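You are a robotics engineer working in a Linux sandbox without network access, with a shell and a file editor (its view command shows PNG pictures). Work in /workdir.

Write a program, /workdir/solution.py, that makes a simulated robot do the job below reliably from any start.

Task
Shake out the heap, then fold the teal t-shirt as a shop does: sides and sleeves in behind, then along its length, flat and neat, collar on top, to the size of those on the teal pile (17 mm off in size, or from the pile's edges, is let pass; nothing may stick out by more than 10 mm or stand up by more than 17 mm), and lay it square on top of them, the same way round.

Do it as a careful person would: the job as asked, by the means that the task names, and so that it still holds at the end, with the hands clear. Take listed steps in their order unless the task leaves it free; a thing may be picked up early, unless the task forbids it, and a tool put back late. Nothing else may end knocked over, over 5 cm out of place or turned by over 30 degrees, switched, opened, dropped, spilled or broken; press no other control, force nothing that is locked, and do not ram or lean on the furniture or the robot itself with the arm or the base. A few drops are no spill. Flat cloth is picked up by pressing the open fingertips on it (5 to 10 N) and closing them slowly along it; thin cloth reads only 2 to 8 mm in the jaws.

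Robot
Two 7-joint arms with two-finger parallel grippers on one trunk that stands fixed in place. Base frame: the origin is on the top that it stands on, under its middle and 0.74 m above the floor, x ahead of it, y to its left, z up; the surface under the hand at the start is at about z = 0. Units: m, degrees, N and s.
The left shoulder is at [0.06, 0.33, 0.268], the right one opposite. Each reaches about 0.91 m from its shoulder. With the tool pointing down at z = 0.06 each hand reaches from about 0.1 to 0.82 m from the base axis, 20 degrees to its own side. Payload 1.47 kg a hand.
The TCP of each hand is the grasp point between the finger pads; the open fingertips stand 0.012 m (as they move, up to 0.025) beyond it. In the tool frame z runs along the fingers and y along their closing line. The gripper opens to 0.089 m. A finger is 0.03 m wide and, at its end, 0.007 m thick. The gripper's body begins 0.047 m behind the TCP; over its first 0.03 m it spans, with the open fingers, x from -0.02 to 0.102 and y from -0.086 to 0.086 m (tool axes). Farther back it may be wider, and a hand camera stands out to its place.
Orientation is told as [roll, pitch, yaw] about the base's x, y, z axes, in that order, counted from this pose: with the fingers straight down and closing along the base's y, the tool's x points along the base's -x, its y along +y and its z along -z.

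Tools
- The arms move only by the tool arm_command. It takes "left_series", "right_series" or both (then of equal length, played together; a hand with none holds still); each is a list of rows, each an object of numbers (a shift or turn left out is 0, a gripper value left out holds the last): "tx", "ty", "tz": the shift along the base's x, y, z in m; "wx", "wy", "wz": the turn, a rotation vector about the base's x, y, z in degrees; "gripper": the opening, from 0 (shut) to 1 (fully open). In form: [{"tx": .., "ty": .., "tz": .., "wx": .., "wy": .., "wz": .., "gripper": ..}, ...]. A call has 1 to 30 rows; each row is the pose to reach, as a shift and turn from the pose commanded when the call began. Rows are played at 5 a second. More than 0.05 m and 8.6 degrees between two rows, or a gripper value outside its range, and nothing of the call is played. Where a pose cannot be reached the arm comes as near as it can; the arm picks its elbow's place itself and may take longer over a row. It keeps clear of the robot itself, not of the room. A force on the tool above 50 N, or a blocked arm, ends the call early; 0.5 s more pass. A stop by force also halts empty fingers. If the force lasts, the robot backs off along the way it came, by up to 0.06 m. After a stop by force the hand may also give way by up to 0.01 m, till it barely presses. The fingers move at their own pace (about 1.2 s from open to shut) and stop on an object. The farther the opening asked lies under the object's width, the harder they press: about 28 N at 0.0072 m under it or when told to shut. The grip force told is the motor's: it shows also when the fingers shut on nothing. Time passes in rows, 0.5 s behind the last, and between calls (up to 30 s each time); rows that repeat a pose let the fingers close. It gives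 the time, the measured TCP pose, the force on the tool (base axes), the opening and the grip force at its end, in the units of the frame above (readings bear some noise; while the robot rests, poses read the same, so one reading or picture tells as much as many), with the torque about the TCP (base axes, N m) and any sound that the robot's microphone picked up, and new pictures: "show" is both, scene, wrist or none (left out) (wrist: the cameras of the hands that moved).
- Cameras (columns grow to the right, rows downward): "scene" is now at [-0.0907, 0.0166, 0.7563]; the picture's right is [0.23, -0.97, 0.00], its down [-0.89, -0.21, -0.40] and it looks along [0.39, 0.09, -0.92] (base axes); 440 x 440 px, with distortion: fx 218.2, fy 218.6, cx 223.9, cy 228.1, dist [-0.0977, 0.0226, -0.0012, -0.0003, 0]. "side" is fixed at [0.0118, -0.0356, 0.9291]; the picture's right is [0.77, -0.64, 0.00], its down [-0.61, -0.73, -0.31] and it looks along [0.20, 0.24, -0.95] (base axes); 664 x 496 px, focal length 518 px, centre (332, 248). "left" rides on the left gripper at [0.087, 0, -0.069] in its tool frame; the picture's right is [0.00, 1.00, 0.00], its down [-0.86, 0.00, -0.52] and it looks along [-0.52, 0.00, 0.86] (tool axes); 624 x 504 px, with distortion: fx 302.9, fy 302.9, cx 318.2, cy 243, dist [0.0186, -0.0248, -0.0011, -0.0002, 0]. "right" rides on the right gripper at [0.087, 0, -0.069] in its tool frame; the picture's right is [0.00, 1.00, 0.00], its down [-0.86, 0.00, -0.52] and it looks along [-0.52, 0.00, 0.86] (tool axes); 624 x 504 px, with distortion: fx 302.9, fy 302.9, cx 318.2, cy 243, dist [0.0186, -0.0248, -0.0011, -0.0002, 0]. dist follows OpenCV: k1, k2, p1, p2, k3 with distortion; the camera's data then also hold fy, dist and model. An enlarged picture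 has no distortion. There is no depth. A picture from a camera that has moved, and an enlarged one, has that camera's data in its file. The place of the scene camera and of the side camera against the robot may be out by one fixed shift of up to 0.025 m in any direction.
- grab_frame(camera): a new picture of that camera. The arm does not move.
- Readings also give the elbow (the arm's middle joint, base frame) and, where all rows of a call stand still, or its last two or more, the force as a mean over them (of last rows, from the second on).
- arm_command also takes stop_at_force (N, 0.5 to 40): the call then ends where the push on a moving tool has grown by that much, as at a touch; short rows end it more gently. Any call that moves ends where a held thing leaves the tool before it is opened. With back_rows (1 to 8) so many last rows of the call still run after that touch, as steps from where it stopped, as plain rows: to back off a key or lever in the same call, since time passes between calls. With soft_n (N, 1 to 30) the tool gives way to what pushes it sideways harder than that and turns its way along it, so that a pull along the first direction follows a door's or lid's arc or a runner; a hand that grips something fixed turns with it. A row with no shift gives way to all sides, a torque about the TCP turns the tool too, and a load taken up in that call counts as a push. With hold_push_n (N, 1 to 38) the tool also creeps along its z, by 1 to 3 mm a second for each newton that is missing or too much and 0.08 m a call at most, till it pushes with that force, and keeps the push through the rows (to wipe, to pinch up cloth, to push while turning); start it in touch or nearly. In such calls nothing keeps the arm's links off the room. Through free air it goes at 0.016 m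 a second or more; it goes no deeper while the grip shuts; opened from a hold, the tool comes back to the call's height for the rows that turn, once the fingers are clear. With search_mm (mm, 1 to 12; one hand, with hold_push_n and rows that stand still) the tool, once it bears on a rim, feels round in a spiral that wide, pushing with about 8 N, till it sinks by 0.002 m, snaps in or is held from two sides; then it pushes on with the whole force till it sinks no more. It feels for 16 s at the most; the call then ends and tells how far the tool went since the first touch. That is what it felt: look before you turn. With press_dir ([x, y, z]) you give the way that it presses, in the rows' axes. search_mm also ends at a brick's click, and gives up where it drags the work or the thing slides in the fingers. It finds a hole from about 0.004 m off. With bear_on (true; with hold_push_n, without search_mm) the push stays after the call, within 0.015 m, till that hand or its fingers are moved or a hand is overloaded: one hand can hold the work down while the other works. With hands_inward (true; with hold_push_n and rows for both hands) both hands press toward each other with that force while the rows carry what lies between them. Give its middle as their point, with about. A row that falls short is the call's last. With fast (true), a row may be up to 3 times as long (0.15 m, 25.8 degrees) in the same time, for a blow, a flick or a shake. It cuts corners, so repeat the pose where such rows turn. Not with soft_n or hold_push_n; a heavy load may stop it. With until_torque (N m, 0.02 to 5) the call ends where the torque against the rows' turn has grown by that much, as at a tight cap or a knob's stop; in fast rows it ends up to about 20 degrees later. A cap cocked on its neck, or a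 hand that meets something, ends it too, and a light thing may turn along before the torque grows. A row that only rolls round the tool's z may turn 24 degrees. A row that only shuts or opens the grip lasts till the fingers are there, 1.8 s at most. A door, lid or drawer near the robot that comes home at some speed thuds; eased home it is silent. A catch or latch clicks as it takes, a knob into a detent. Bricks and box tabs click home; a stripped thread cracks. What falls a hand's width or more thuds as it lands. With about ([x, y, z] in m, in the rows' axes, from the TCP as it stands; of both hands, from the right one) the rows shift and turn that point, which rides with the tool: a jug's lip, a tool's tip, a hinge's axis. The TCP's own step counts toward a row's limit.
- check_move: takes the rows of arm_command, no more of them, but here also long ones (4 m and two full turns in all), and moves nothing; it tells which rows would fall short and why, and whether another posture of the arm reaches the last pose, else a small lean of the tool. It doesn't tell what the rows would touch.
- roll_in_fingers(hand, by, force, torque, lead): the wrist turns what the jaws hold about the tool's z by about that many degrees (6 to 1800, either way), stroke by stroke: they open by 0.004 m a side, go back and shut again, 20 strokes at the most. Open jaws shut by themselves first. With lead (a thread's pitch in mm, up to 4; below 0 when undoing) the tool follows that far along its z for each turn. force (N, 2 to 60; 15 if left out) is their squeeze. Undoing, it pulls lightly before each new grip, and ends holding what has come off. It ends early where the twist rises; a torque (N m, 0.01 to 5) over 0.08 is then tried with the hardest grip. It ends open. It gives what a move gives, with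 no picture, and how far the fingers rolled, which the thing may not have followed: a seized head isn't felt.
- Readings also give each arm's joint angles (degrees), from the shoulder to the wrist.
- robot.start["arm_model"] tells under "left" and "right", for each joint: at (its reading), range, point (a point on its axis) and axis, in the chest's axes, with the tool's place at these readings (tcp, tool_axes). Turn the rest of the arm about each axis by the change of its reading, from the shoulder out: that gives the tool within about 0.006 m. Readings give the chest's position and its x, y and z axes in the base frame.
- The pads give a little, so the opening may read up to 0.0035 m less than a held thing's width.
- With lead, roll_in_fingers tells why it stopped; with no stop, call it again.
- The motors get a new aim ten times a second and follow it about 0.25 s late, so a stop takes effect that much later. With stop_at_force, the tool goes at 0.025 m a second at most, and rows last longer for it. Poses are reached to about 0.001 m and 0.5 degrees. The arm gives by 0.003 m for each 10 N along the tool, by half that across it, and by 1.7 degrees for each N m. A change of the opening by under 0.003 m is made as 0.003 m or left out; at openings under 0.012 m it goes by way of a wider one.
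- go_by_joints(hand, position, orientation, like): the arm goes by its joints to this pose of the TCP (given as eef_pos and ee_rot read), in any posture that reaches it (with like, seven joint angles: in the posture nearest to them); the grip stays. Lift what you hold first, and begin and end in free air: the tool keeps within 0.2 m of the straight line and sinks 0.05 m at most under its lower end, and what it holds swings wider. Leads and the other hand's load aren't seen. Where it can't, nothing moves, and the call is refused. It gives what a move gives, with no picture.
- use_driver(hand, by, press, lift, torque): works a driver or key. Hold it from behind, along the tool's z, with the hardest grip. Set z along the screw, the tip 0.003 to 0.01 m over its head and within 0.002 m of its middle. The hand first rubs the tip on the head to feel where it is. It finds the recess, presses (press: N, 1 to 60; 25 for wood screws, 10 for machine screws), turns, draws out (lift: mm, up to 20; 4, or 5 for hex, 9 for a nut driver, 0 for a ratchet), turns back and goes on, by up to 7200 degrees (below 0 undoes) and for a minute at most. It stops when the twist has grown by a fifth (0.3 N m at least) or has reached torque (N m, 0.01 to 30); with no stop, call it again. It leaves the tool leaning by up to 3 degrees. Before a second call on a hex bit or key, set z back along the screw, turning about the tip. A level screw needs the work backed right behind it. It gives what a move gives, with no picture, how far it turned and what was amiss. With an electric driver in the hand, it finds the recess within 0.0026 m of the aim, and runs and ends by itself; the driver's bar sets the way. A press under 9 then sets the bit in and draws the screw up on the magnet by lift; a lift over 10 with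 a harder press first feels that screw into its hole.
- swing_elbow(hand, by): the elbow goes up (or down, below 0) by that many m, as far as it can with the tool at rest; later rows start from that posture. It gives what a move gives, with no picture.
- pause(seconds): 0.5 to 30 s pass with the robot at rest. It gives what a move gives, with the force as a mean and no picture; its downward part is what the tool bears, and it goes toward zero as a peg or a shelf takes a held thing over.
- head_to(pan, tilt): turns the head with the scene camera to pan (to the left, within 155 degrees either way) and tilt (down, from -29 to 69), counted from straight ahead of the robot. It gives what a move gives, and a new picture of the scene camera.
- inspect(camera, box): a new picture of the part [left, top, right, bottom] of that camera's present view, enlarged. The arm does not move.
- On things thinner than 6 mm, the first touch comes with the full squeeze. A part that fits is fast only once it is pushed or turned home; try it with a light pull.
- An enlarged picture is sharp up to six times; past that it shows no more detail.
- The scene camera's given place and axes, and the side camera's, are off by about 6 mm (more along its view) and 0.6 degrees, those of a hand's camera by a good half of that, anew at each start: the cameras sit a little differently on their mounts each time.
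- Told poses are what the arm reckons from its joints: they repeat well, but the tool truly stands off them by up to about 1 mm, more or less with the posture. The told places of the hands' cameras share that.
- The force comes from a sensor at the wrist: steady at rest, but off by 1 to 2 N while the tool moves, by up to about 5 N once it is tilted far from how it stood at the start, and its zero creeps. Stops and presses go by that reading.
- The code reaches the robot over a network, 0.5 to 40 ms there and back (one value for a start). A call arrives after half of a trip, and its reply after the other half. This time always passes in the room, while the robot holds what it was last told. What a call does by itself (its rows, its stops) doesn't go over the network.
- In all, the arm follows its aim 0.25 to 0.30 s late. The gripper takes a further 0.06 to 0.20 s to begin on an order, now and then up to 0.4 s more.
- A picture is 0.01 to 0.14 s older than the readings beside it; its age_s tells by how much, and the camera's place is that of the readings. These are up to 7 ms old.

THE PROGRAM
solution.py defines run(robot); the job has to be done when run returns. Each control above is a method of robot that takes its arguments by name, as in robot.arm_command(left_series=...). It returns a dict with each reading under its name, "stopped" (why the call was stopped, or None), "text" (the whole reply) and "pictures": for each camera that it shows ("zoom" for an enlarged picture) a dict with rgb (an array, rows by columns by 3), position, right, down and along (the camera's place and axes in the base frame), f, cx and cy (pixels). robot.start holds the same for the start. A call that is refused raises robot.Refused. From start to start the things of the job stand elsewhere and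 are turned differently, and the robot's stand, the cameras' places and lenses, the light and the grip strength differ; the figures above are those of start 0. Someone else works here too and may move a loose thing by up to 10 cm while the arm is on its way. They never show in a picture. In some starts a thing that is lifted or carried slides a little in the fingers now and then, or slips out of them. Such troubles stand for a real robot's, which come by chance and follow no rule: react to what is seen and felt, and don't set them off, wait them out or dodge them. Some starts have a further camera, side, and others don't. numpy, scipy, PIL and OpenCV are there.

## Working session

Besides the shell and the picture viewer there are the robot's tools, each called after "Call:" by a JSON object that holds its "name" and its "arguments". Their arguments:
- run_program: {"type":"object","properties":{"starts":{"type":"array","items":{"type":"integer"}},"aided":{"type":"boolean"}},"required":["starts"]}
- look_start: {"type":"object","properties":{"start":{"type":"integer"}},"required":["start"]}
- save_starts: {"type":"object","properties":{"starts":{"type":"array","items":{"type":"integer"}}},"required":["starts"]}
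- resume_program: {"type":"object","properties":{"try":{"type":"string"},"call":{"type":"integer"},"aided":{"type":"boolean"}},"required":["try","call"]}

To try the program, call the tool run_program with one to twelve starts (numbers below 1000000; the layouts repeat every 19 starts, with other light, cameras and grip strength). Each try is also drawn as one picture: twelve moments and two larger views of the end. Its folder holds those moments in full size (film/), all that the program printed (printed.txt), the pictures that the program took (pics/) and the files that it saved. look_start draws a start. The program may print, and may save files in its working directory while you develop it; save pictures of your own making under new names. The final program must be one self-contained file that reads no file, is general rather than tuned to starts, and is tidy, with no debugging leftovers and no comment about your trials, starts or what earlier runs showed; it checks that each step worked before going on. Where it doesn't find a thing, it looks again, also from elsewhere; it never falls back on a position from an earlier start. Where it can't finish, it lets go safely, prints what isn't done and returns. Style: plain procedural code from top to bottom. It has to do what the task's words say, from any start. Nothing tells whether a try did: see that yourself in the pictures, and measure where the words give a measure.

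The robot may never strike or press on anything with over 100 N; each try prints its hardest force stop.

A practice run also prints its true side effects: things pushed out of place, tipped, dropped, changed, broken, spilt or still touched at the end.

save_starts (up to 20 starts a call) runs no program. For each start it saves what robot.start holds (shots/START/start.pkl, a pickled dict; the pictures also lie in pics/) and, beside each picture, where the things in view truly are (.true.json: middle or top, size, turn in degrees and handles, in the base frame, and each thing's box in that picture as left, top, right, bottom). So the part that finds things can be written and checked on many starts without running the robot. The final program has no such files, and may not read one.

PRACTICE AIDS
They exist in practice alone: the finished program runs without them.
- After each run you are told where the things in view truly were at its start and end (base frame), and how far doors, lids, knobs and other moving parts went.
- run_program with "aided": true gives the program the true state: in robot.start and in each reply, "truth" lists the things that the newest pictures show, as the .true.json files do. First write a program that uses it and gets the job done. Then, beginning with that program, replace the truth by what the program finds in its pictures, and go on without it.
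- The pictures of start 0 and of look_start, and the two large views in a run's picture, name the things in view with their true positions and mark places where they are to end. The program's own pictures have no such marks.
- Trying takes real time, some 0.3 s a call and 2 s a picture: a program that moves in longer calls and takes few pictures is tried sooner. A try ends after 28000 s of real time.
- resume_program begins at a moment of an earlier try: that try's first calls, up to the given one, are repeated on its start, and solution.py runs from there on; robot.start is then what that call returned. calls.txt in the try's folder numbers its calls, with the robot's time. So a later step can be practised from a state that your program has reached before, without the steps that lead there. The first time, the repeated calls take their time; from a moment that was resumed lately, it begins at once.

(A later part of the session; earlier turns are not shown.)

View /tmp/a.png

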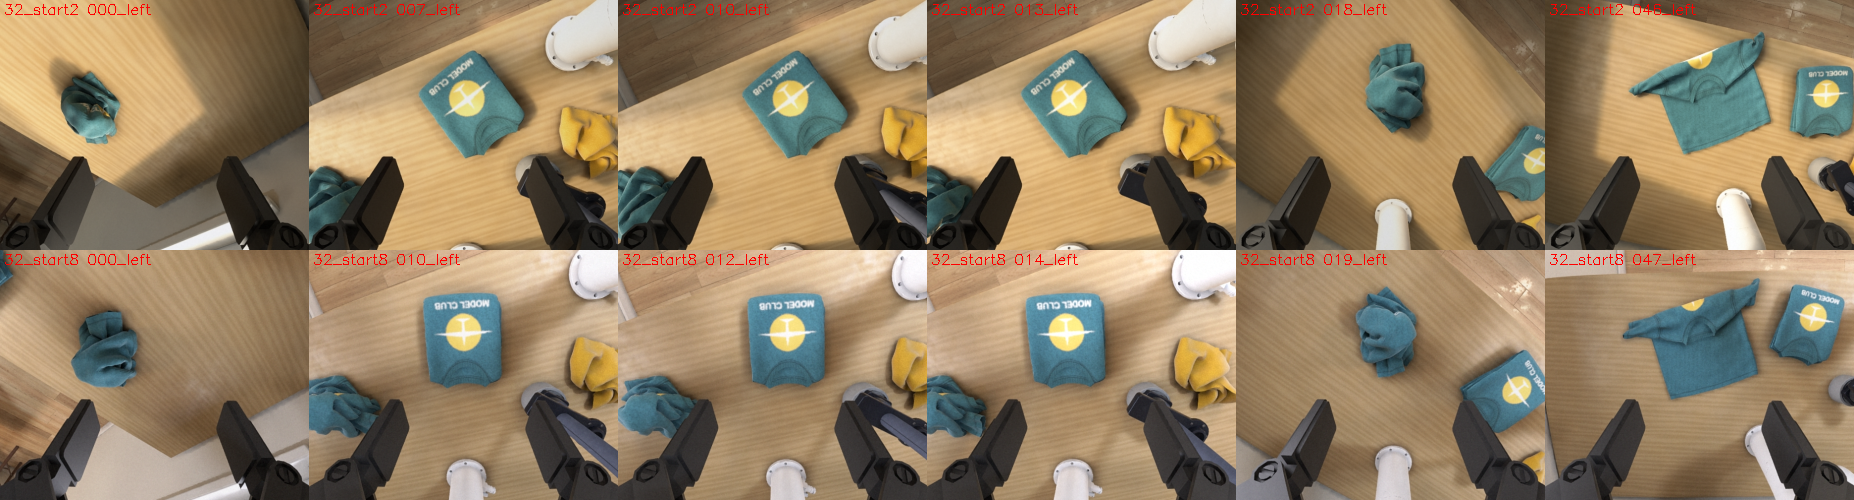

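```bash
cd /workdir && wc -l src/*.py && cat mk.sh && cat src/a_body.py src/b_motion.py
```

```text
   204 src/a_body.py
   374 src/b_motion.py
   217 src/c_see.py
   890 src/d_job.py
    10 src/t.py
    42 src/t_back.py
    60 src/t_flap.py
    38 src/t_ik.py
    63 src/t_push.py
    36 src/t_push2.py
    95 src/x_debug.py
   229 src/x_first.py
    65 src/x_see.py
  2323 total
cat src/a_body.py src/b_motion.py src/c_see.py src/d_job.py src/x_debug.py src/${1:-t}.py > solution.py
import itertools

import cv2
import numpy as np
from scipy.spatial.transform import Rotation as Rot

HANDS = ('left', 'right')
OTHER = {'left': 'right', 'right': 'left'}
BASE = {'left': np.array([0.06, 0.33]), 'right': np.array([0.06, -0.33])}
SHOULDER_Z = 0.268
DOWN = np.diag([-1.0, 1.0, -1.0])
FULL = 0.089
SHELF_Z, SHELF_DEPTH = 0.70, 0.24       # room left along the wall behind the table for what hangs on it
S = {}


# ---------------------------------------------------------------- geometry
# A "stance" of a hand is [x, y, z, cam, tilt_x, tilt_y]: the lowest edge of the shut fingertips, the
# direction of its camera side and the way and angle that its fingertips lean (degrees).

def unit(a):
    return np.stack([np.cos(np.radians(a)), np.sin(np.radians(a))], -1)


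def angle(v):
    v = np.asarray(v)
    return np.degrees(np.arctan2(v[..., 1], v[..., 0]))


def wrap(a):
    return (a + 180.0) % 360.0 - 180.0


def norm(v):
    return np.linalg.norm(v, axis=-1)


def normed(v):
    return v / np.maximum(norm(v), 1e-9)[..., None]


def left_of(v):
    return np.stack([-v[..., 1], v[..., 0]], -1)


def dot(a, b):
    return np.sum(a * b, -1)


def middle(o):
    return (o.max(0) + o.min(0)) / 2


def ring(centre, radius):
    return centre + radius * unit(np.arange(0.0, 360.0, 30.0))


def stance(h, xy, z, cam=None, tilt=(0.0, 0.0)):
    az = angle(np.asarray(xy)[:2] - BASE[h])
    return np.array([xy[0], xy[1], z, az if cam is None else az + wrap(cam - az), tilt[0], tilt[1]])


def raised(V, dz):
    return V + np.array([0, 0, dz, 0, 0, 0])


def tip_offset(R):
    edge = np.clip(6 * R[..., 2, :2], -1, 1) * [0.015, 0.007]
    return 0.0245 * R[..., 2] - edge[..., :1] * R[..., 0] - edge[..., 1:] * R[..., 1]


def tool_pose(V):
    """TCP place and tool axes of stances."""
    V = np.asarray(V, float)
    flat = V.reshape(-1, 6)
    zero = np.zeros(len(flat))
    swing = Rot.from_rotvec(np.stack([flat[:, 5], -flat[:, 4], zero], 1), degrees=True)
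    twist = Rot.from_rotvec(np.stack([zero, zero, flat[:, 3] + 180], 1), degrees=True)
    R = ((swing * twist).as_matrix() @ DOWN).reshape(V.shape[:-1] + (3, 3))
    return V[..., :3] - tip_offset(R), R


def stance_of(h, p, R):
    tilt = normed(R[:2, 2]) * np.degrees(np.arccos(np.clip(-R[2, 2], -1, 1)))
    swing = Rot.from_rotvec([tilt[1], -tilt[0], 0], degrees=True).as_matrix()
    tips = p + tip_offset(R)
    return stance(h, tips, tips[2], angle((swing.T @ R)[:, 0]), tilt)


# ---------------------------------------------------------------- room for the arms
HAND_BALLS = np.array([[0, 0, 0], [0, 0.035, -0.06], [0, -0.035, -0.06], [0.085, 0, -0.08],
                       [0, 0, -0.11], [0, 0, -0.175], [0, 0, -0.24]])
RADII = np.array([0.02, 0.035, 0.035, 0.032, 0.048, 0.045, 0.05,
                  0.06, 0.05, 0.05, 0.06, 0.08, 0.07, 0.07, 0.09, 0.07, 0.065])


def limbs(h, V):
    """Balls that cover the arm with its elbow on top, and how far (m) its joints stay from their limits."""
    p, R = tool_pose(V)
    z = R[..., 2]
    shoulder = np.r_[BASE[h], SHOULDER_Z]
    flange = p - 0.247 * z
    fore = normed((flange - shoulder) * [1, 1, 0]) + [0, 0, 0.3]
    for _ in range(6):
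        side = normed(fore - dot(fore, z)[..., None] * z)
        wrist = flange - 0.076 * side
        out = normed((wrist - shoulder) * [1, 1, 0])
        W = dot(wrist - shoulder, out) + 1j * (wrist[..., 2] - SHOULDER_Z)
        D = np.abs(W)
        E = 0.2977 * W / D * np.exp(1j * np.arccos(np.clip((D * D - 0.0347) / (0.5954 * D), -1, 1)))
        f = (W - E) / np.abs(W - E) * np.exp(-0.2225j)
        fore = f.real[..., None] * out + f.imag[..., None] * [0, 0, 1]
    arm = np.stack([W, W - 0.09 * f, W - 0.18 * f, W - 0.27 * f, E, 0.68 * E, 0.36 * E, 0 * E, 0 * E - 0.11j, 0 * E - 0.21j], -1)
    arm = shoulder + arm.real[..., None] * out[..., None, :] + arm.imag[..., None] * [0, 0, 1]
    hand = p[..., None, :] + np.einsum('...ij,kj->...ki', R, HAND_BALLS)
    bend = np.degrees(np.arccos(np.clip(dot(fore, z), -1, 1)))
    roll = np.degrees(np.arccos(np.clip(dot(side, R[..., 0]), -1, 1)))
    up = normed([0, 0, 1] - fore[..., 2:] * fore)
    twist = np.degrees(np.arccos(np.clip(-dot(normed(z - dot(z, fore)[..., None] * fore), up), -1, 1)))
    joints = np.minimum.reduce([0.645 - D, (D - 0.175) / 1.5, (W.real - 0.07) / 2, (bend - 8) / 400, (160 - roll) / 800, (95 - twist) / 600])
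    return np.concatenate([hand, arm], -2), joints


def room_around(P):
    """Least room (m) that an arm's balls leave to the walls, the shelf, the mast and the arm itself."""
    gaps = np.hypot(P[..., 0] - np.clip(P[..., 0], -0.08, np.where(P[..., 2] < 0.2, 0.05, 0.0)), P[..., 1]) - 0.035
    for normal, offset, wall in S['edges']:
        if wall:
            a = offset + 0.01 - P[..., :2] @ normal
            shelf = np.hypot(np.maximum(a - SHELF_DEPTH, 0), np.maximum(SHELF_Z - P[..., 2], 0))
            gaps = np.minimum.reduce([gaps, a, shelf if wall == 'back' else a])
    gaps[..., 1:7] = np.minimum(gaps[..., 1:7], P[..., 1:7, 2] + 0.02)
    own = norm(P[..., :7, None, :] - P[..., None, 14:, :]) - RADII[:7, None] - RADII[14:]
    return np.minimum((gaps - RADII)[..., :12].min(-1), own.min((-1, -2)) + 0.015)


def slack(h, V):
    """Least room (m) that stances leave, to the joints' limits and around the arm."""
    P, joints = limbs(h, V)
    return np.minimum(room_around(P), joints)


def apart(L, R):
    """Least distance between the two arms, from their balls."""
    L, R = L.astype(np.float32), R.astype(np.float32)
    d2 = dot(L, L)[..., :, None] + dot(R, R)[..., None, :] - 2 * L @ np.swapaxes(R, -1, -2)
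    return (np.sqrt(np.maximum(d2, 0)) - RADII[:, None] - RADII).min((-1, -2))


ENOUGH = 0.025
HOVER = 0.06
NO_SPINS = (0.0,), (0.0,)
# Leans of a hand about its closing line, at the beginning and the end of a path.
ANY_LEAN = [(a, b) for a in range(-40, 51, 10) for b in range(-40, 51, 10) if abs(a - b) <= 50]
STEADY_LEAN = [(a, a) for a in range(-40, 41, 5)]
SLOW_LEAN = [(a, a + b) for a in range(-40, 41, 5) for b in (0, 15, -15, 30, -30) if abs(a + b) <= 50]


def with_hover(V):
    return np.concatenate([V, raised(V[..., [0, -1], :], HOVER)], -2)


def postures(h, way, keep, spins=(0.0,), leans=ANY_LEAN):
    """The best ways for a hand to follow a path of stances, leaning about its closing line, either side forward, turned by one of the spins."""
    az = angle(way[:, :2] - BASE[h])
    spin, flip, a, b = np.array([(s, f, a, b) for s in spins for f in (0.0, 180.0) for a, b in leans if a == b or len(way) > 1]).T
    V = np.tile(way, (len(spin), 1, 1))
    V[..., 3] += (az[0] + wrap(way[0, 3] + spin + flip - az[0]) - way[0, 3])[:, None]
    V[..., 4:] += np.linspace(a, b, len(way)).T[..., None] * unit(V[..., 3])
    costs = (np.abs(a) + np.abs(b) + (1 if leans is ANY_LEAN else 4) * np.abs(a - b) + 2 * np.abs(spin)) * 6e-5 + np.abs(V[..., 3] - az).max(1) * 2e-5
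    costs += 0.03 * max(norm(way[:, :2] - BASE[h]).max() - 0.45, 0)
    room = np.minimum(slack(h, with_hover(V)).min(1), ENOUGH)
    order = np.argsort(costs - room)
    rank = np.where(flip[order] > 0, np.cumsum(flip[order] > 0), np.cumsum(flip[order] == 0))
    best = order[rank <= keep]
    return V[best], room[best], costs[best]


def share_out(ways, keep=40, spins=NO_SPINS, orders=(HANDS, HANDS[::-1]), leans=ANY_LEAN):
    """Gives one or two paths to the hands. Returns the room that this leaves and each hand's stances, in the paths' order."""
    found = []
    for order in orders:
        sets = {h: postures(h, way, keep, spin, leans) for h, way, spin in zip(order, ways, spins)}
        if len(ways) == 1:
            V, room, cost = sets[order[0]]
            found.append((room[0] - cost[0], room[0], {order[0]: V[0]}))
            continue
        (VL, room_l, cost_l), (VR, room_r, cost_r) = sets['left'], sets['right']
        room = np.minimum(room_l[:, None], room_r)
        if room.max() > -0.03:
            L, R = limbs('left', with_hover(VL))[0], limbs('right', with_hover(VR))[0]
            room = np.minimum(room, apart(L[:, None], R[None]).min(-1))
        else:
            room = room - 0.2
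        score = room - cost_l[:, None] - cost_r
        i, j = np.unravel_index(score.argmax(), score.shape)
        found.append((score[i, j], room[i, j], {h: VL[i] if h == 'left' else VR[j] for h in order}))
    return max(found, key=lambda f: f[0])[1:]


def room_along(legs):
    """Least room that both arms have on straight ways through these legs."""
    ways = {h: np.concatenate([np.linspace(a[h], b[h], 6) for a, b in zip(legs, legs[1:])]) for h in HANDS}
    return min(min(slack(h, ways[h]).min() for h in HANDS), apart(*(limbs(h, ways[h])[0] for h in HANDS)).min())


# ---------------------------------------------------------------- moving
class Halt(Exception):
    """A move or a grasp did not come off; the step may be tried again."""


class Slip(Halt):
    """The cloth left a hand on the way; holds the legs that were still to go."""


class Spoilt(Exception):
    """The shirt does not lie as a step needs it; it has to be shaken out anew."""


def measured(h):
    r = S['last']
    return np.array(r[h + '_eef_pos']), Rot.from_euler('xyz', r[h + '_ee_rot'], degrees=True).as_matrix() @ DOWN


def take_reading(reply, hands=()):
    """Keeps a reply; the named hands are from now on taken to be aimed where they stand."""
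    S['last'] = reply
    for h in hands:
        S['aim'][h] = stance_of(h, *measured(h))
    return reply


def force(h):
    return np.array(S['last'][h + '_wrist_force'])


def opening(h):
    return S['last'][h + '_finger_gap']


def forward(h, q):
    """TCP place, tool axes and the joints' points and axes at these joint angles."""
    model = S['model'][h]
    turns = Rot.from_rotvec(normed(np.array(model['axis'])) * np.subtract(q, model['at'])[:, None], degrees=True).as_matrix()
    R, t, points, axes = np.eye(3), np.array(S['chest']), [], []
    for a, p, turn in zip(model['axis'], model['point'], turns):
        points.append(R @ p + t)
        axes.append(R @ a)
        t, R = t + R @ (p - turn @ p), R @ turn
    return R @ np.array(model['tcp']) + t, R @ np.array(model['tool_axes']).T, np.array(points), np.array(axes)


def joint_step(h, q, p, R, free=slice(None)):
    """The least change of the free joints that takes the tool toward a pose."""
    t, Q, points, axes = forward(h, q)
    miss = np.r_[p - t, 0.3 * Rot.from_matrix(R @ Q.T).as_rotvec()]
    J = np.r_[np.cross(axes, t - points).T, 0.3 * axes.T][:, free]
    change = np.degrees(J.T @ np.linalg.solve(J @ J.T + 2e-5 * np.eye(6), miss))
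    return change * min(1.0, 20.0 / max(np.abs(change).max(), 1e-9))


def upright_posture(h, V):
    """Joint angles for a stance, with the elbow on top."""
    p, R = tool_pose(V)
    sign = -1.0 if h == 'left' else 1.0
    az = angle((p - 0.2 * R[:, 2])[:2] - BASE[h])
    q = np.array([sign * az, 10.0, 0.0, 110.0, 0.0, 60.0, sign * wrap(az - V[3])])
    free = [0, 1, 3, 4, 5, 6]
    for _ in range(40):
        q[free] += joint_step(h, q, p, R, free)
    return wrap(q)


def jump(robot, h, V):
    """Goes by joints to a stance, in the posture with the elbow on top."""
    p, R = tool_pose(V)
    rpy = Rot.from_matrix(R @ DOWN.T).as_euler('xyz', degrees=True)
    reply = take_reading(robot.go_by_joints(hand=h, position=p.tolist(), orientation=rpy.tolist(), like=upright_posture(h, V).tolist()))
    remark(reply)  #dbg
    S['aim'][h] = V
    if reply['stopped']:
        take_reading(reply, [h])
        raise Halt('an arm was stopped')


def centre_elbow(robot, h):
    """Brings an elbow back on top: by the joints where the hand may sway as much as that takes, else by a swing."""
    V = S['aim'][h]
    sway = max(min(0.25 * V[2], slack(h, V)), 0.003) if opening(h) > 0.012 else 0.004
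    for swung in (False, True):
        halfway = (np.array(S['last'][h + '_joint angles']) + upright_posture(h, V)) / 2
        if V[2] > 0.04 and norm(forward(h, halfway)[0] - tool_pose(V)[0]) < sway:
            try:
                return jump(robot, h, V)
            except robot.Refused as why:  #dbg
                log('      refused', why)  #dbg
            except robot.Refused:
                pass
        if not swung:
            take_reading(robot.swing_elbow(hand=h, by=0.15))


def foreseen(h, way):
    """The balls that cover an arm as it follows stances: with the elbow on top, and as it drifts from its present posture."""
    q = np.array(S['last'][h + '_joint angles'])
    way = np.vstack([S['aim'][h], way])
    on_top = limbs(h, way)[0]
    P = on_top.copy()
    for k, V in enumerate(way):
        for pose in zip(*tool_pose(np.linspace(way[max(k - 1, 0)], V, 4)[1:])):
            q += joint_step(h, q, *pose)
        _, _, points, axes = forward(h, q)
        fore = axes[4] * np.sign(axes[4] @ (points[4] - points[3]))
        P[k, 7:11] = points[4] - np.outer([0, 0.09, 0.18, 0.27], fore)
        P[k, 11:14] = points[1] + np.outer([1, 0.68, 0.36], points[3] - points[1])
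    return on_top, P


def mind_elbows(robot, rows):
    """Brings elbows back on top that are about to drift too near to something. Returns how many rows can then be played."""
    count = len(next(iter(rows.values())))
    centred = []
    while True:
        balls = {h: foreseen(h, rows.get(h, np.zeros((0, 6)))) for h in HANDS}
        safe, rooms = {}, []
        for h in HANDS:
            drift = norm(balls[h][0][:, 11] - balls[h][1][:, 11])
            planned, room = (np.minimum(room_around(P), apart(P, balls[OTHER[h]][1])) for P in balls[h])
            S['drift'][h] = drift[0] if h in centred else min(S['drift'][h], drift[0])
            bad = drift > S['drift'][h] + np.where(room < np.minimum(planned - 0.008, 0.02), 0.012, 0.11 if h in rows else 1.0)
            safe[h] = min(int(np.argmax(np.r_[bad[1:], True])), count) if len(bad) > 1 else count
            rooms += [room] * (h in rows)
            if h in centred or safe[h] < 2 and safe[h] < count: log('      elbow', h, S['last']['time'], np.round(drift[:3], 3), np.round(room[:3], 3))  #dbg
        due = [h for h in HANDS if safe[h] < min(2, count) and h not in centred]
        if not due:
            size = min(max(min(safe.values()), 2), count)
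            if min(room[1:size + 1].min() for room in rooms) < 0.002: log('      tight', S['last']['time'], [np.round(room[[0, room[:size + 1].argmin()]], 3) for room in rooms])  #dbg
            if any(room[1:size + 1].min() < min(room[0] - 0.002, -0.018) for room in rooms):
                raise Halt('the way is not free')
            return size
        centre_elbow(robot, due[0])
        centred.append(due[0])


def play(robot, rows, gaps, **options):
    """Plays rows of stances (hand -> array) with their openings (hand -> list)."""
    count, k = len(next(iter(rows.values()))), 0
    while k < count:
        size = 30 if 'fast' in options else mind_elbows(robot, {h: V[k:k + 30] for h, V in rows.items()})
        part = {h: V[k:k + size] for h, V in rows.items()}
        series = {}
        for h, V in part.items():
            p0, R0 = tool_pose(S['aim'][h])
            p, R = tool_pose(V)
            steps = np.c_[p - p0, Rot.from_matrix(R @ R0.T).as_rotvec(degrees=True)]
            series[h + '_series'] = [dict(zip(('tx', 'ty', 'tz', 'wx', 'wy', 'wz'), map(float, s))) for s in steps]
            for row, gap in zip(series[h + '_series'], gaps[h][k:]):
                if gap is not None:
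                    row['gripper'] = min(float(gap) / FULL, 1.0)
        reply = take_reading(robot.arm_command(**series, **options))
        remark(reply)  #dbg
        if reply['stopped'] or 'out of reach' in reply['text']:
            take_reading(reply, rows)
            if 'left the tool' not in str(reply['stopped']):
                raise Halt('an arm was stopped')
            k += int(sum(norm(V[:, :3] - S['aim'][h][:3]) + np.abs(wrap(V[:, 3] - S['aim'][h][3])) / 200 for h, V in part.items()).argmin())
            for h, V in rows.items():
                S['aim'][h][3] = V[k, 3] + wrap(S['aim'][h][3] - V[k, 3])
            raise Slip([dict({h: V[i] for h, V in rows.items()}, gap=next(iter(gaps.values()))[i]) for i in range(k, count)])
        for h, V in part.items():
            S['aim'][h] = np.array(V[-1])
        k += size


def glide(robot, *legs, step=0.045, turn=8.0, **options):
    """Goes through legs (hand -> stance). A leg may also give 'gap', its own 'step' and its least 'rows'."""
    hands = [h for h in HANDS if any(h in leg for leg in legs)]
    now = {h: S['aim'][h] for h in hands}
    rows, gaps = {h: [] for h in hands}, {h: [] for h in hands}
    for leg in legs:
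        count = leg.get('rows', 1)
        for h in hands:
            p, R = tool_pose(np.linspace(now[h], leg.get(h, now[h]), 5))
            turned = np.degrees(Rot.from_matrix(R[1:] @ np.swapaxes(R[:-1], 1, 2)).magnitude())
            count = max(count, 4 * norm(np.diff(p, axis=0)).max() / leg.get('step', step), 4 * turned.max() / turn)
        count = int(np.ceil(count))
        for h in hands:
            rows[h] += list(np.linspace(now[h], leg.get(h, now[h]), count + 1)[1:])
            gaps[h] += [leg.get('gap') if h in leg else None] * count
            now[h] = rows[h][-1]
    play(robot, {h: np.array(V) for h, V in rows.items()}, gaps, **options)


def past_slips(robot, *legs, **options):
    """Goes through legs, and goes on where the robot stops because cloth left a hand."""
    while legs:
        try:
            legs = glide(robot, *legs, **options)
        except Slip as slip:
            legs = slip.args[0][1:]


def grip(robot, hands, gap):
    take_reading(robot.arm_command(**{h + '_series': [{'gripper': gap / FULL}] for h in hands}))


def round_base(h, A, B, f):
    """Stances between two others, on a curve round the arm's base."""
    ends = []
    for V in (A, B):
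        az, out = angle(V[:2] - BASE[h]), normed(V[:2] - BASE[h])
        ends.append([norm(V[:2] - BASE[h]), az, V[2], wrap(V[3] - az), V[4:] @ out, V[4:] @ left_of(out)])
    r, az, z, cam, ahead, aside = (np.array(ends[0]) + np.outer(f, np.subtract(ends[1], ends[0]))).T
    out = unit(az)
    V = np.c_[BASE[h] + r[:, None] * out, z, az + cam, ahead[:, None] * out + aside[:, None] * left_of(out)]
    V[:, 3] += A[3] - (ends[0][1] + ends[0][3])
    return V


def resting(h):
    out = unit(30.0 if h == 'left' else -3.0)
    return stance(h, BASE[h] + 0.36 * out, 0.2, tilt=5 * out)


def slack_alone(h, V):
    """Least room (m) that stances leave while the other arm rests."""
    P, joints = limbs(h, V)
    return np.minimum.reduce([room_around(P), joints, apart(P, limbs(OTHER[h], resting(OTHER[h]))[0])])


def travel(robot, goals, gap=None):
    """Takes empty hands through free air to stances. The other hand, unless it is shut, makes way if it has to."""
    start = dict(S['aim'])
    goals = {h: V for h, V in goals.items() if np.abs(V - start[h]).max() > 1e-6} or goals
    f = np.linspace(0, 1, 7)[1:]
    rest = {h: resting(h) for h in HANDS}
    plans = []
    for aside in ({}, rest) if len(goals) == 1 else ({},):
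        end = {**start, **aside, **goals}
        lifted = {h: raised(V, max(HOVER - V[2], 0)) if end[h] is not V else V for h, V in start.items()}
        plans.append([lifted, end])
        for h in HANDS:
            o = OTHER[h]
            plans.append([lifted, {h: end[h], o: lifted[o]}, end])
            plans.append([lifted, {h: rest[h], o: end[o]}, end])
            plans.append([lifted, {h: rest[h], o: lifted[o]}, {h: rest[h], o: end[o]}, end])
    shut = [h for h in HANDS if h not in goals and opening(h) < 0.012]
    best = None
    for plan in [plan for plan in plans if all(leg[h] is start[h] for leg in plan for h in shut)]:
        ways = {h: np.concatenate([round_base(h, a[h], b[h], f) for a, b in zip(plan, plan[1:])]) for h in HANDS}
        between = apart(*(limbs(h, ways[h])[0] for h in HANDS))
        room = np.minimum.reduce([slack(h, ways[h]) for h in HANDS] + [between])
        length = np.maximum(*(norm(np.diff(ways[h][:, :3], axis=0)) for h in HANDS)).sum()
        score = min(room.min(), ENOUGH) + 0.3 * min(room[-1], ENOUGH) + 0.1 * min(between[1:-2].min(), 0.08) - 0.005 * length - 0.001 * len(plan)
        if best is None or score > best[0]:
            best = score, plan, ways, room.min()
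    _, plan, ways, room = best
    if room < 0.005: log('   travel room', round(room, 3), len(plan))  #dbg
    if room < min(room_along([start, start]), 0.0) - 0.01:
        raise Halt('there is no free way')
    moving = [h for h in HANDS if np.abs(ways[h] - start[h]).max() > 1e-6] or list(goals)
    marks = {h: np.vstack([plan[0][h], ways[h]])[::2] for h in moving}
    for h in moving:
        marks[h][:, 3] = np.unwrap(marks[h][:, 3], period=360)
    legs = [dict({h: marks[h][i] for h in moving}, gap=gap if i else None) for i in range(len(marks[moving[0]]))]
    glide(robot, *legs[all(plan[0][h][2] == start[h][2] for h in moving):], step=0.049, turn=8.4)
    for h in moving:
        V = S['aim'][h]
        S['aim'][h] = stance(h, V, V[2], V[3], V[4:])


def through(marks, spacing=0.04):
    """Places along the straight lines through some marks."""
    marks = np.array(marks, float)
    return np.vstack([marks[0]] + [np.linspace(a, b, int(norm(b - a) / spacing) + 2)[1:] for a, b in zip(marks, marks[1:])])


def free_way(h, points, cam=None):
    """Stances at these places that lean toward or away from the arm's base as little and as evenly as leaves it room."""
    leans = np.arange(-40, 71, 2.0)
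    V = np.array([[stance(h, p, p[2], cam)] * len(leans) for p in points])
    V[..., 4:] = leans[:, None] * normed(V[..., :2] - BASE[h])
    wrist = norm(limbs(h, V)[0][..., 7, :2] - BASE[h])
    costs = np.abs(leans) * 2e-4 + 2 * np.maximum(ENOUGH - slack(h, V), 0) + 0.6 * np.maximum(0.15 - wrist, 0)
    change = 3e-4 * np.maximum(np.abs(leans[:, None] - leans) - 6, 0) ** 2
    for k in range(1, len(V)):
        costs[k] += (costs[k - 1] + change).min(1)
    best = [costs[-1].argmin()]
    for k in range(len(V) - 2, -1, -1):
        best.insert(0, (costs[k] + change[best[0]]).argmin())
    return V[np.arange(len(V)), best]


CAMERA = np.array([0.087, 0, -0.069])
CAMERA_AXES = np.array([[0, 1, 0], [-0.856, 0, -0.517], [-0.517, 0, 0.856]])


def clear_of_fingers(u, v):
    """How far directions in a hand camera's view lie from its open fingers and from the picture's borders."""
    u = np.abs(u)
    past = np.maximum.reduce([0.13 - v, np.minimum(0.68 - v, 0.32 - u), 0.7 * (u - 0.42 - v)])
    return np.minimum.reduce([past, 1.0 - u, v + 0.78])


def viewpoint(points, height, hands=HANDS, sway=0.0):
    """A hand and a stance from which its camera, at a height, has a free view of these places, also when shifted sideways by sway."""
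    hull = cv2.convexHull(points.astype(np.float32))[:, 0]
    hull = np.linspace(hull, np.roll(hull, 1, 0), 4)[1:].transpose(1, 0, 2).reshape(-1, 2)[::len(hull) // 12 + 1]
    target, half = middle(points), np.ptp(points, axis=0).mean() / 2
    lean, turn, aim = np.array(list(itertools.product(np.arange(-12.0, 46.0, 6.0), np.arange(-120.0, 121.0, 15.0), (-28, -23, -18, -13)))).T
    options = []
    for h in hands:
        cam = angle(target - BASE[h]) + turn
        ahead = np.tan(np.radians(lean + aim))
        V = np.c_[np.zeros((len(lean), 3)), cam, lean[:, None] * unit(cam)]
        p, R = tool_pose(V)
        eye = np.c_[target - (ahead * height)[:, None] * unit(cam), np.full(len(lean), height)]
        V[:, :3] = eye - R @ CAMERA - p
        rays = (np.c_[hull, np.zeros(len(hull))] - eye[:, None]) @ R @ CAMERA_AXES.T
        framed = clear_of_fingers(rays[..., 0] / rays[..., 2], rays[..., 1] / rays[..., 2]).min(1)
        balls = limbs(h, V)[0]
        down = np.clip(1 - balls[:, 12:, 2:] / height, 0, 1)
        sight = norm(balls[:, 12:, :2] - eye[:, None, :2] - down * (target - eye[:, None, :2])) - RADII[12:] - down[..., 0] * half
        other = limbs(OTHER[h], resting(OTHER[h]) if len(hands) == 2 else S['aim'][OTHER[h]])[0]
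        room = np.minimum.reduce([slack(h, V), norm(balls[:, 7, :2] - BASE[h]) - 0.13 - sway, apart(balls, other) - 0.01]) - 0.5 * sway
        effort = np.maximum(norm(V[:, :3] - S['aim'][h][:3]) / 0.25, np.abs(wrap(S['aim'][h][3] - angle(S['aim'][h][:2] - BASE[h])) - turn) / 42)
        score = (np.minimum(room, ENOUGH) + 0.3 * np.minimum(sight.min(1), 0) + 0.3 * np.minimum(framed - 0.05, 0)
                 - 0.02 * np.abs(ahead) - 3e-5 * np.abs(turn) - 0.002 * effort)
        options.append((score.max() - 0.008 * (h == 'right'), h, V[score.argmax()]))
    _, h, V = max(options, key=lambda option: option[0])
    return h, stance(h, V, V[2], V[3], V[4:])


# ---------------------------------------------------------------- taking and letting go of cloth
def press(robot, spots, push, tolerance=1.7):
    """Comes down from above on stances and corrects their height till each hand bears with this force."""
    zero = {h: force(h)[2] for h in spots}
    aim = dict(spots)
    glide(robot, {h: raised(V, 0.014) for h, V in aim.items()}, dict(aim, rows=2))
    for _ in range(4):
        felt = {h: force(h)[2] - zero[h] for h in spots}
        log('   press', {h[0]: (round(float(felt[h]), 1), round(float(aim[h][2]), 4)) for h in spots})  #dbg
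        if all(abs(f - push) < tolerance for f in felt.values()):
            break
        aim = {h: raised(aim[h], np.clip((f - push) * 0.00055, -0.004, 0.006) - (0.001 if f < 0.7 else 0)) for h, f in felt.items()}
        glide(robot, dict(aim, rows=2))


def pinch(robot, spots, inward, gap, push=7.0, least=0.0014):
    """Presses the open fingertips on the cloth at stances and shuts them; a hand that misses tries farther inward."""
    travel(robot, {h: raised(V, HOVER) for h, V in spots.items()}, gap)
    S['seen'] = None
    for _ in range(3):
        press(robot, spots, push)
        grip(robot, spots, 0.0)
        tell('pinched', list(spots))  #dbg
        spots = {h: V + np.r_[0.004 * inward[h], 0, 0, 0, 0] for h, V in spots.items() if opening(h) < least}
        if not spots:
            return
        gap, push = gap + 0.008, push + 1.0
        glide(robot, dict({h: raised(S['aim'][h], 0.006) for h in spots}, gap=0.012, rows=2),
              dict({h: raised(V, 0.03) for h, V in spots.items()}, gap=gap, rows=3))
    raise Halt('the fingers did not get hold of the cloth')


def let_go(robot):
    """Sets down what the hands hold, opens them and takes them to rest."""
    for attempt in range(4):
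        try:
            take_reading(S['last'], HANDS)
            low = {h: raised(V, 0.09 - V[2]) for h, V in S['aim'].items() if V[2] > 0.12 and 0.001 < opening(h) < 0.012}
            if low and attempt == 0:
                past_slips(robot, low)
            grip(robot, HANDS, 0.04)
            past_slips(robot, {h: raised(V, np.clip(0.12 - V[2], 0.004, 0.07)) for h, V in S['aim'].items()})
            return travel(robot, {h: resting(h) for h in HANDS}, FULL)
        except (Halt, robot.Refused):
            pass
```

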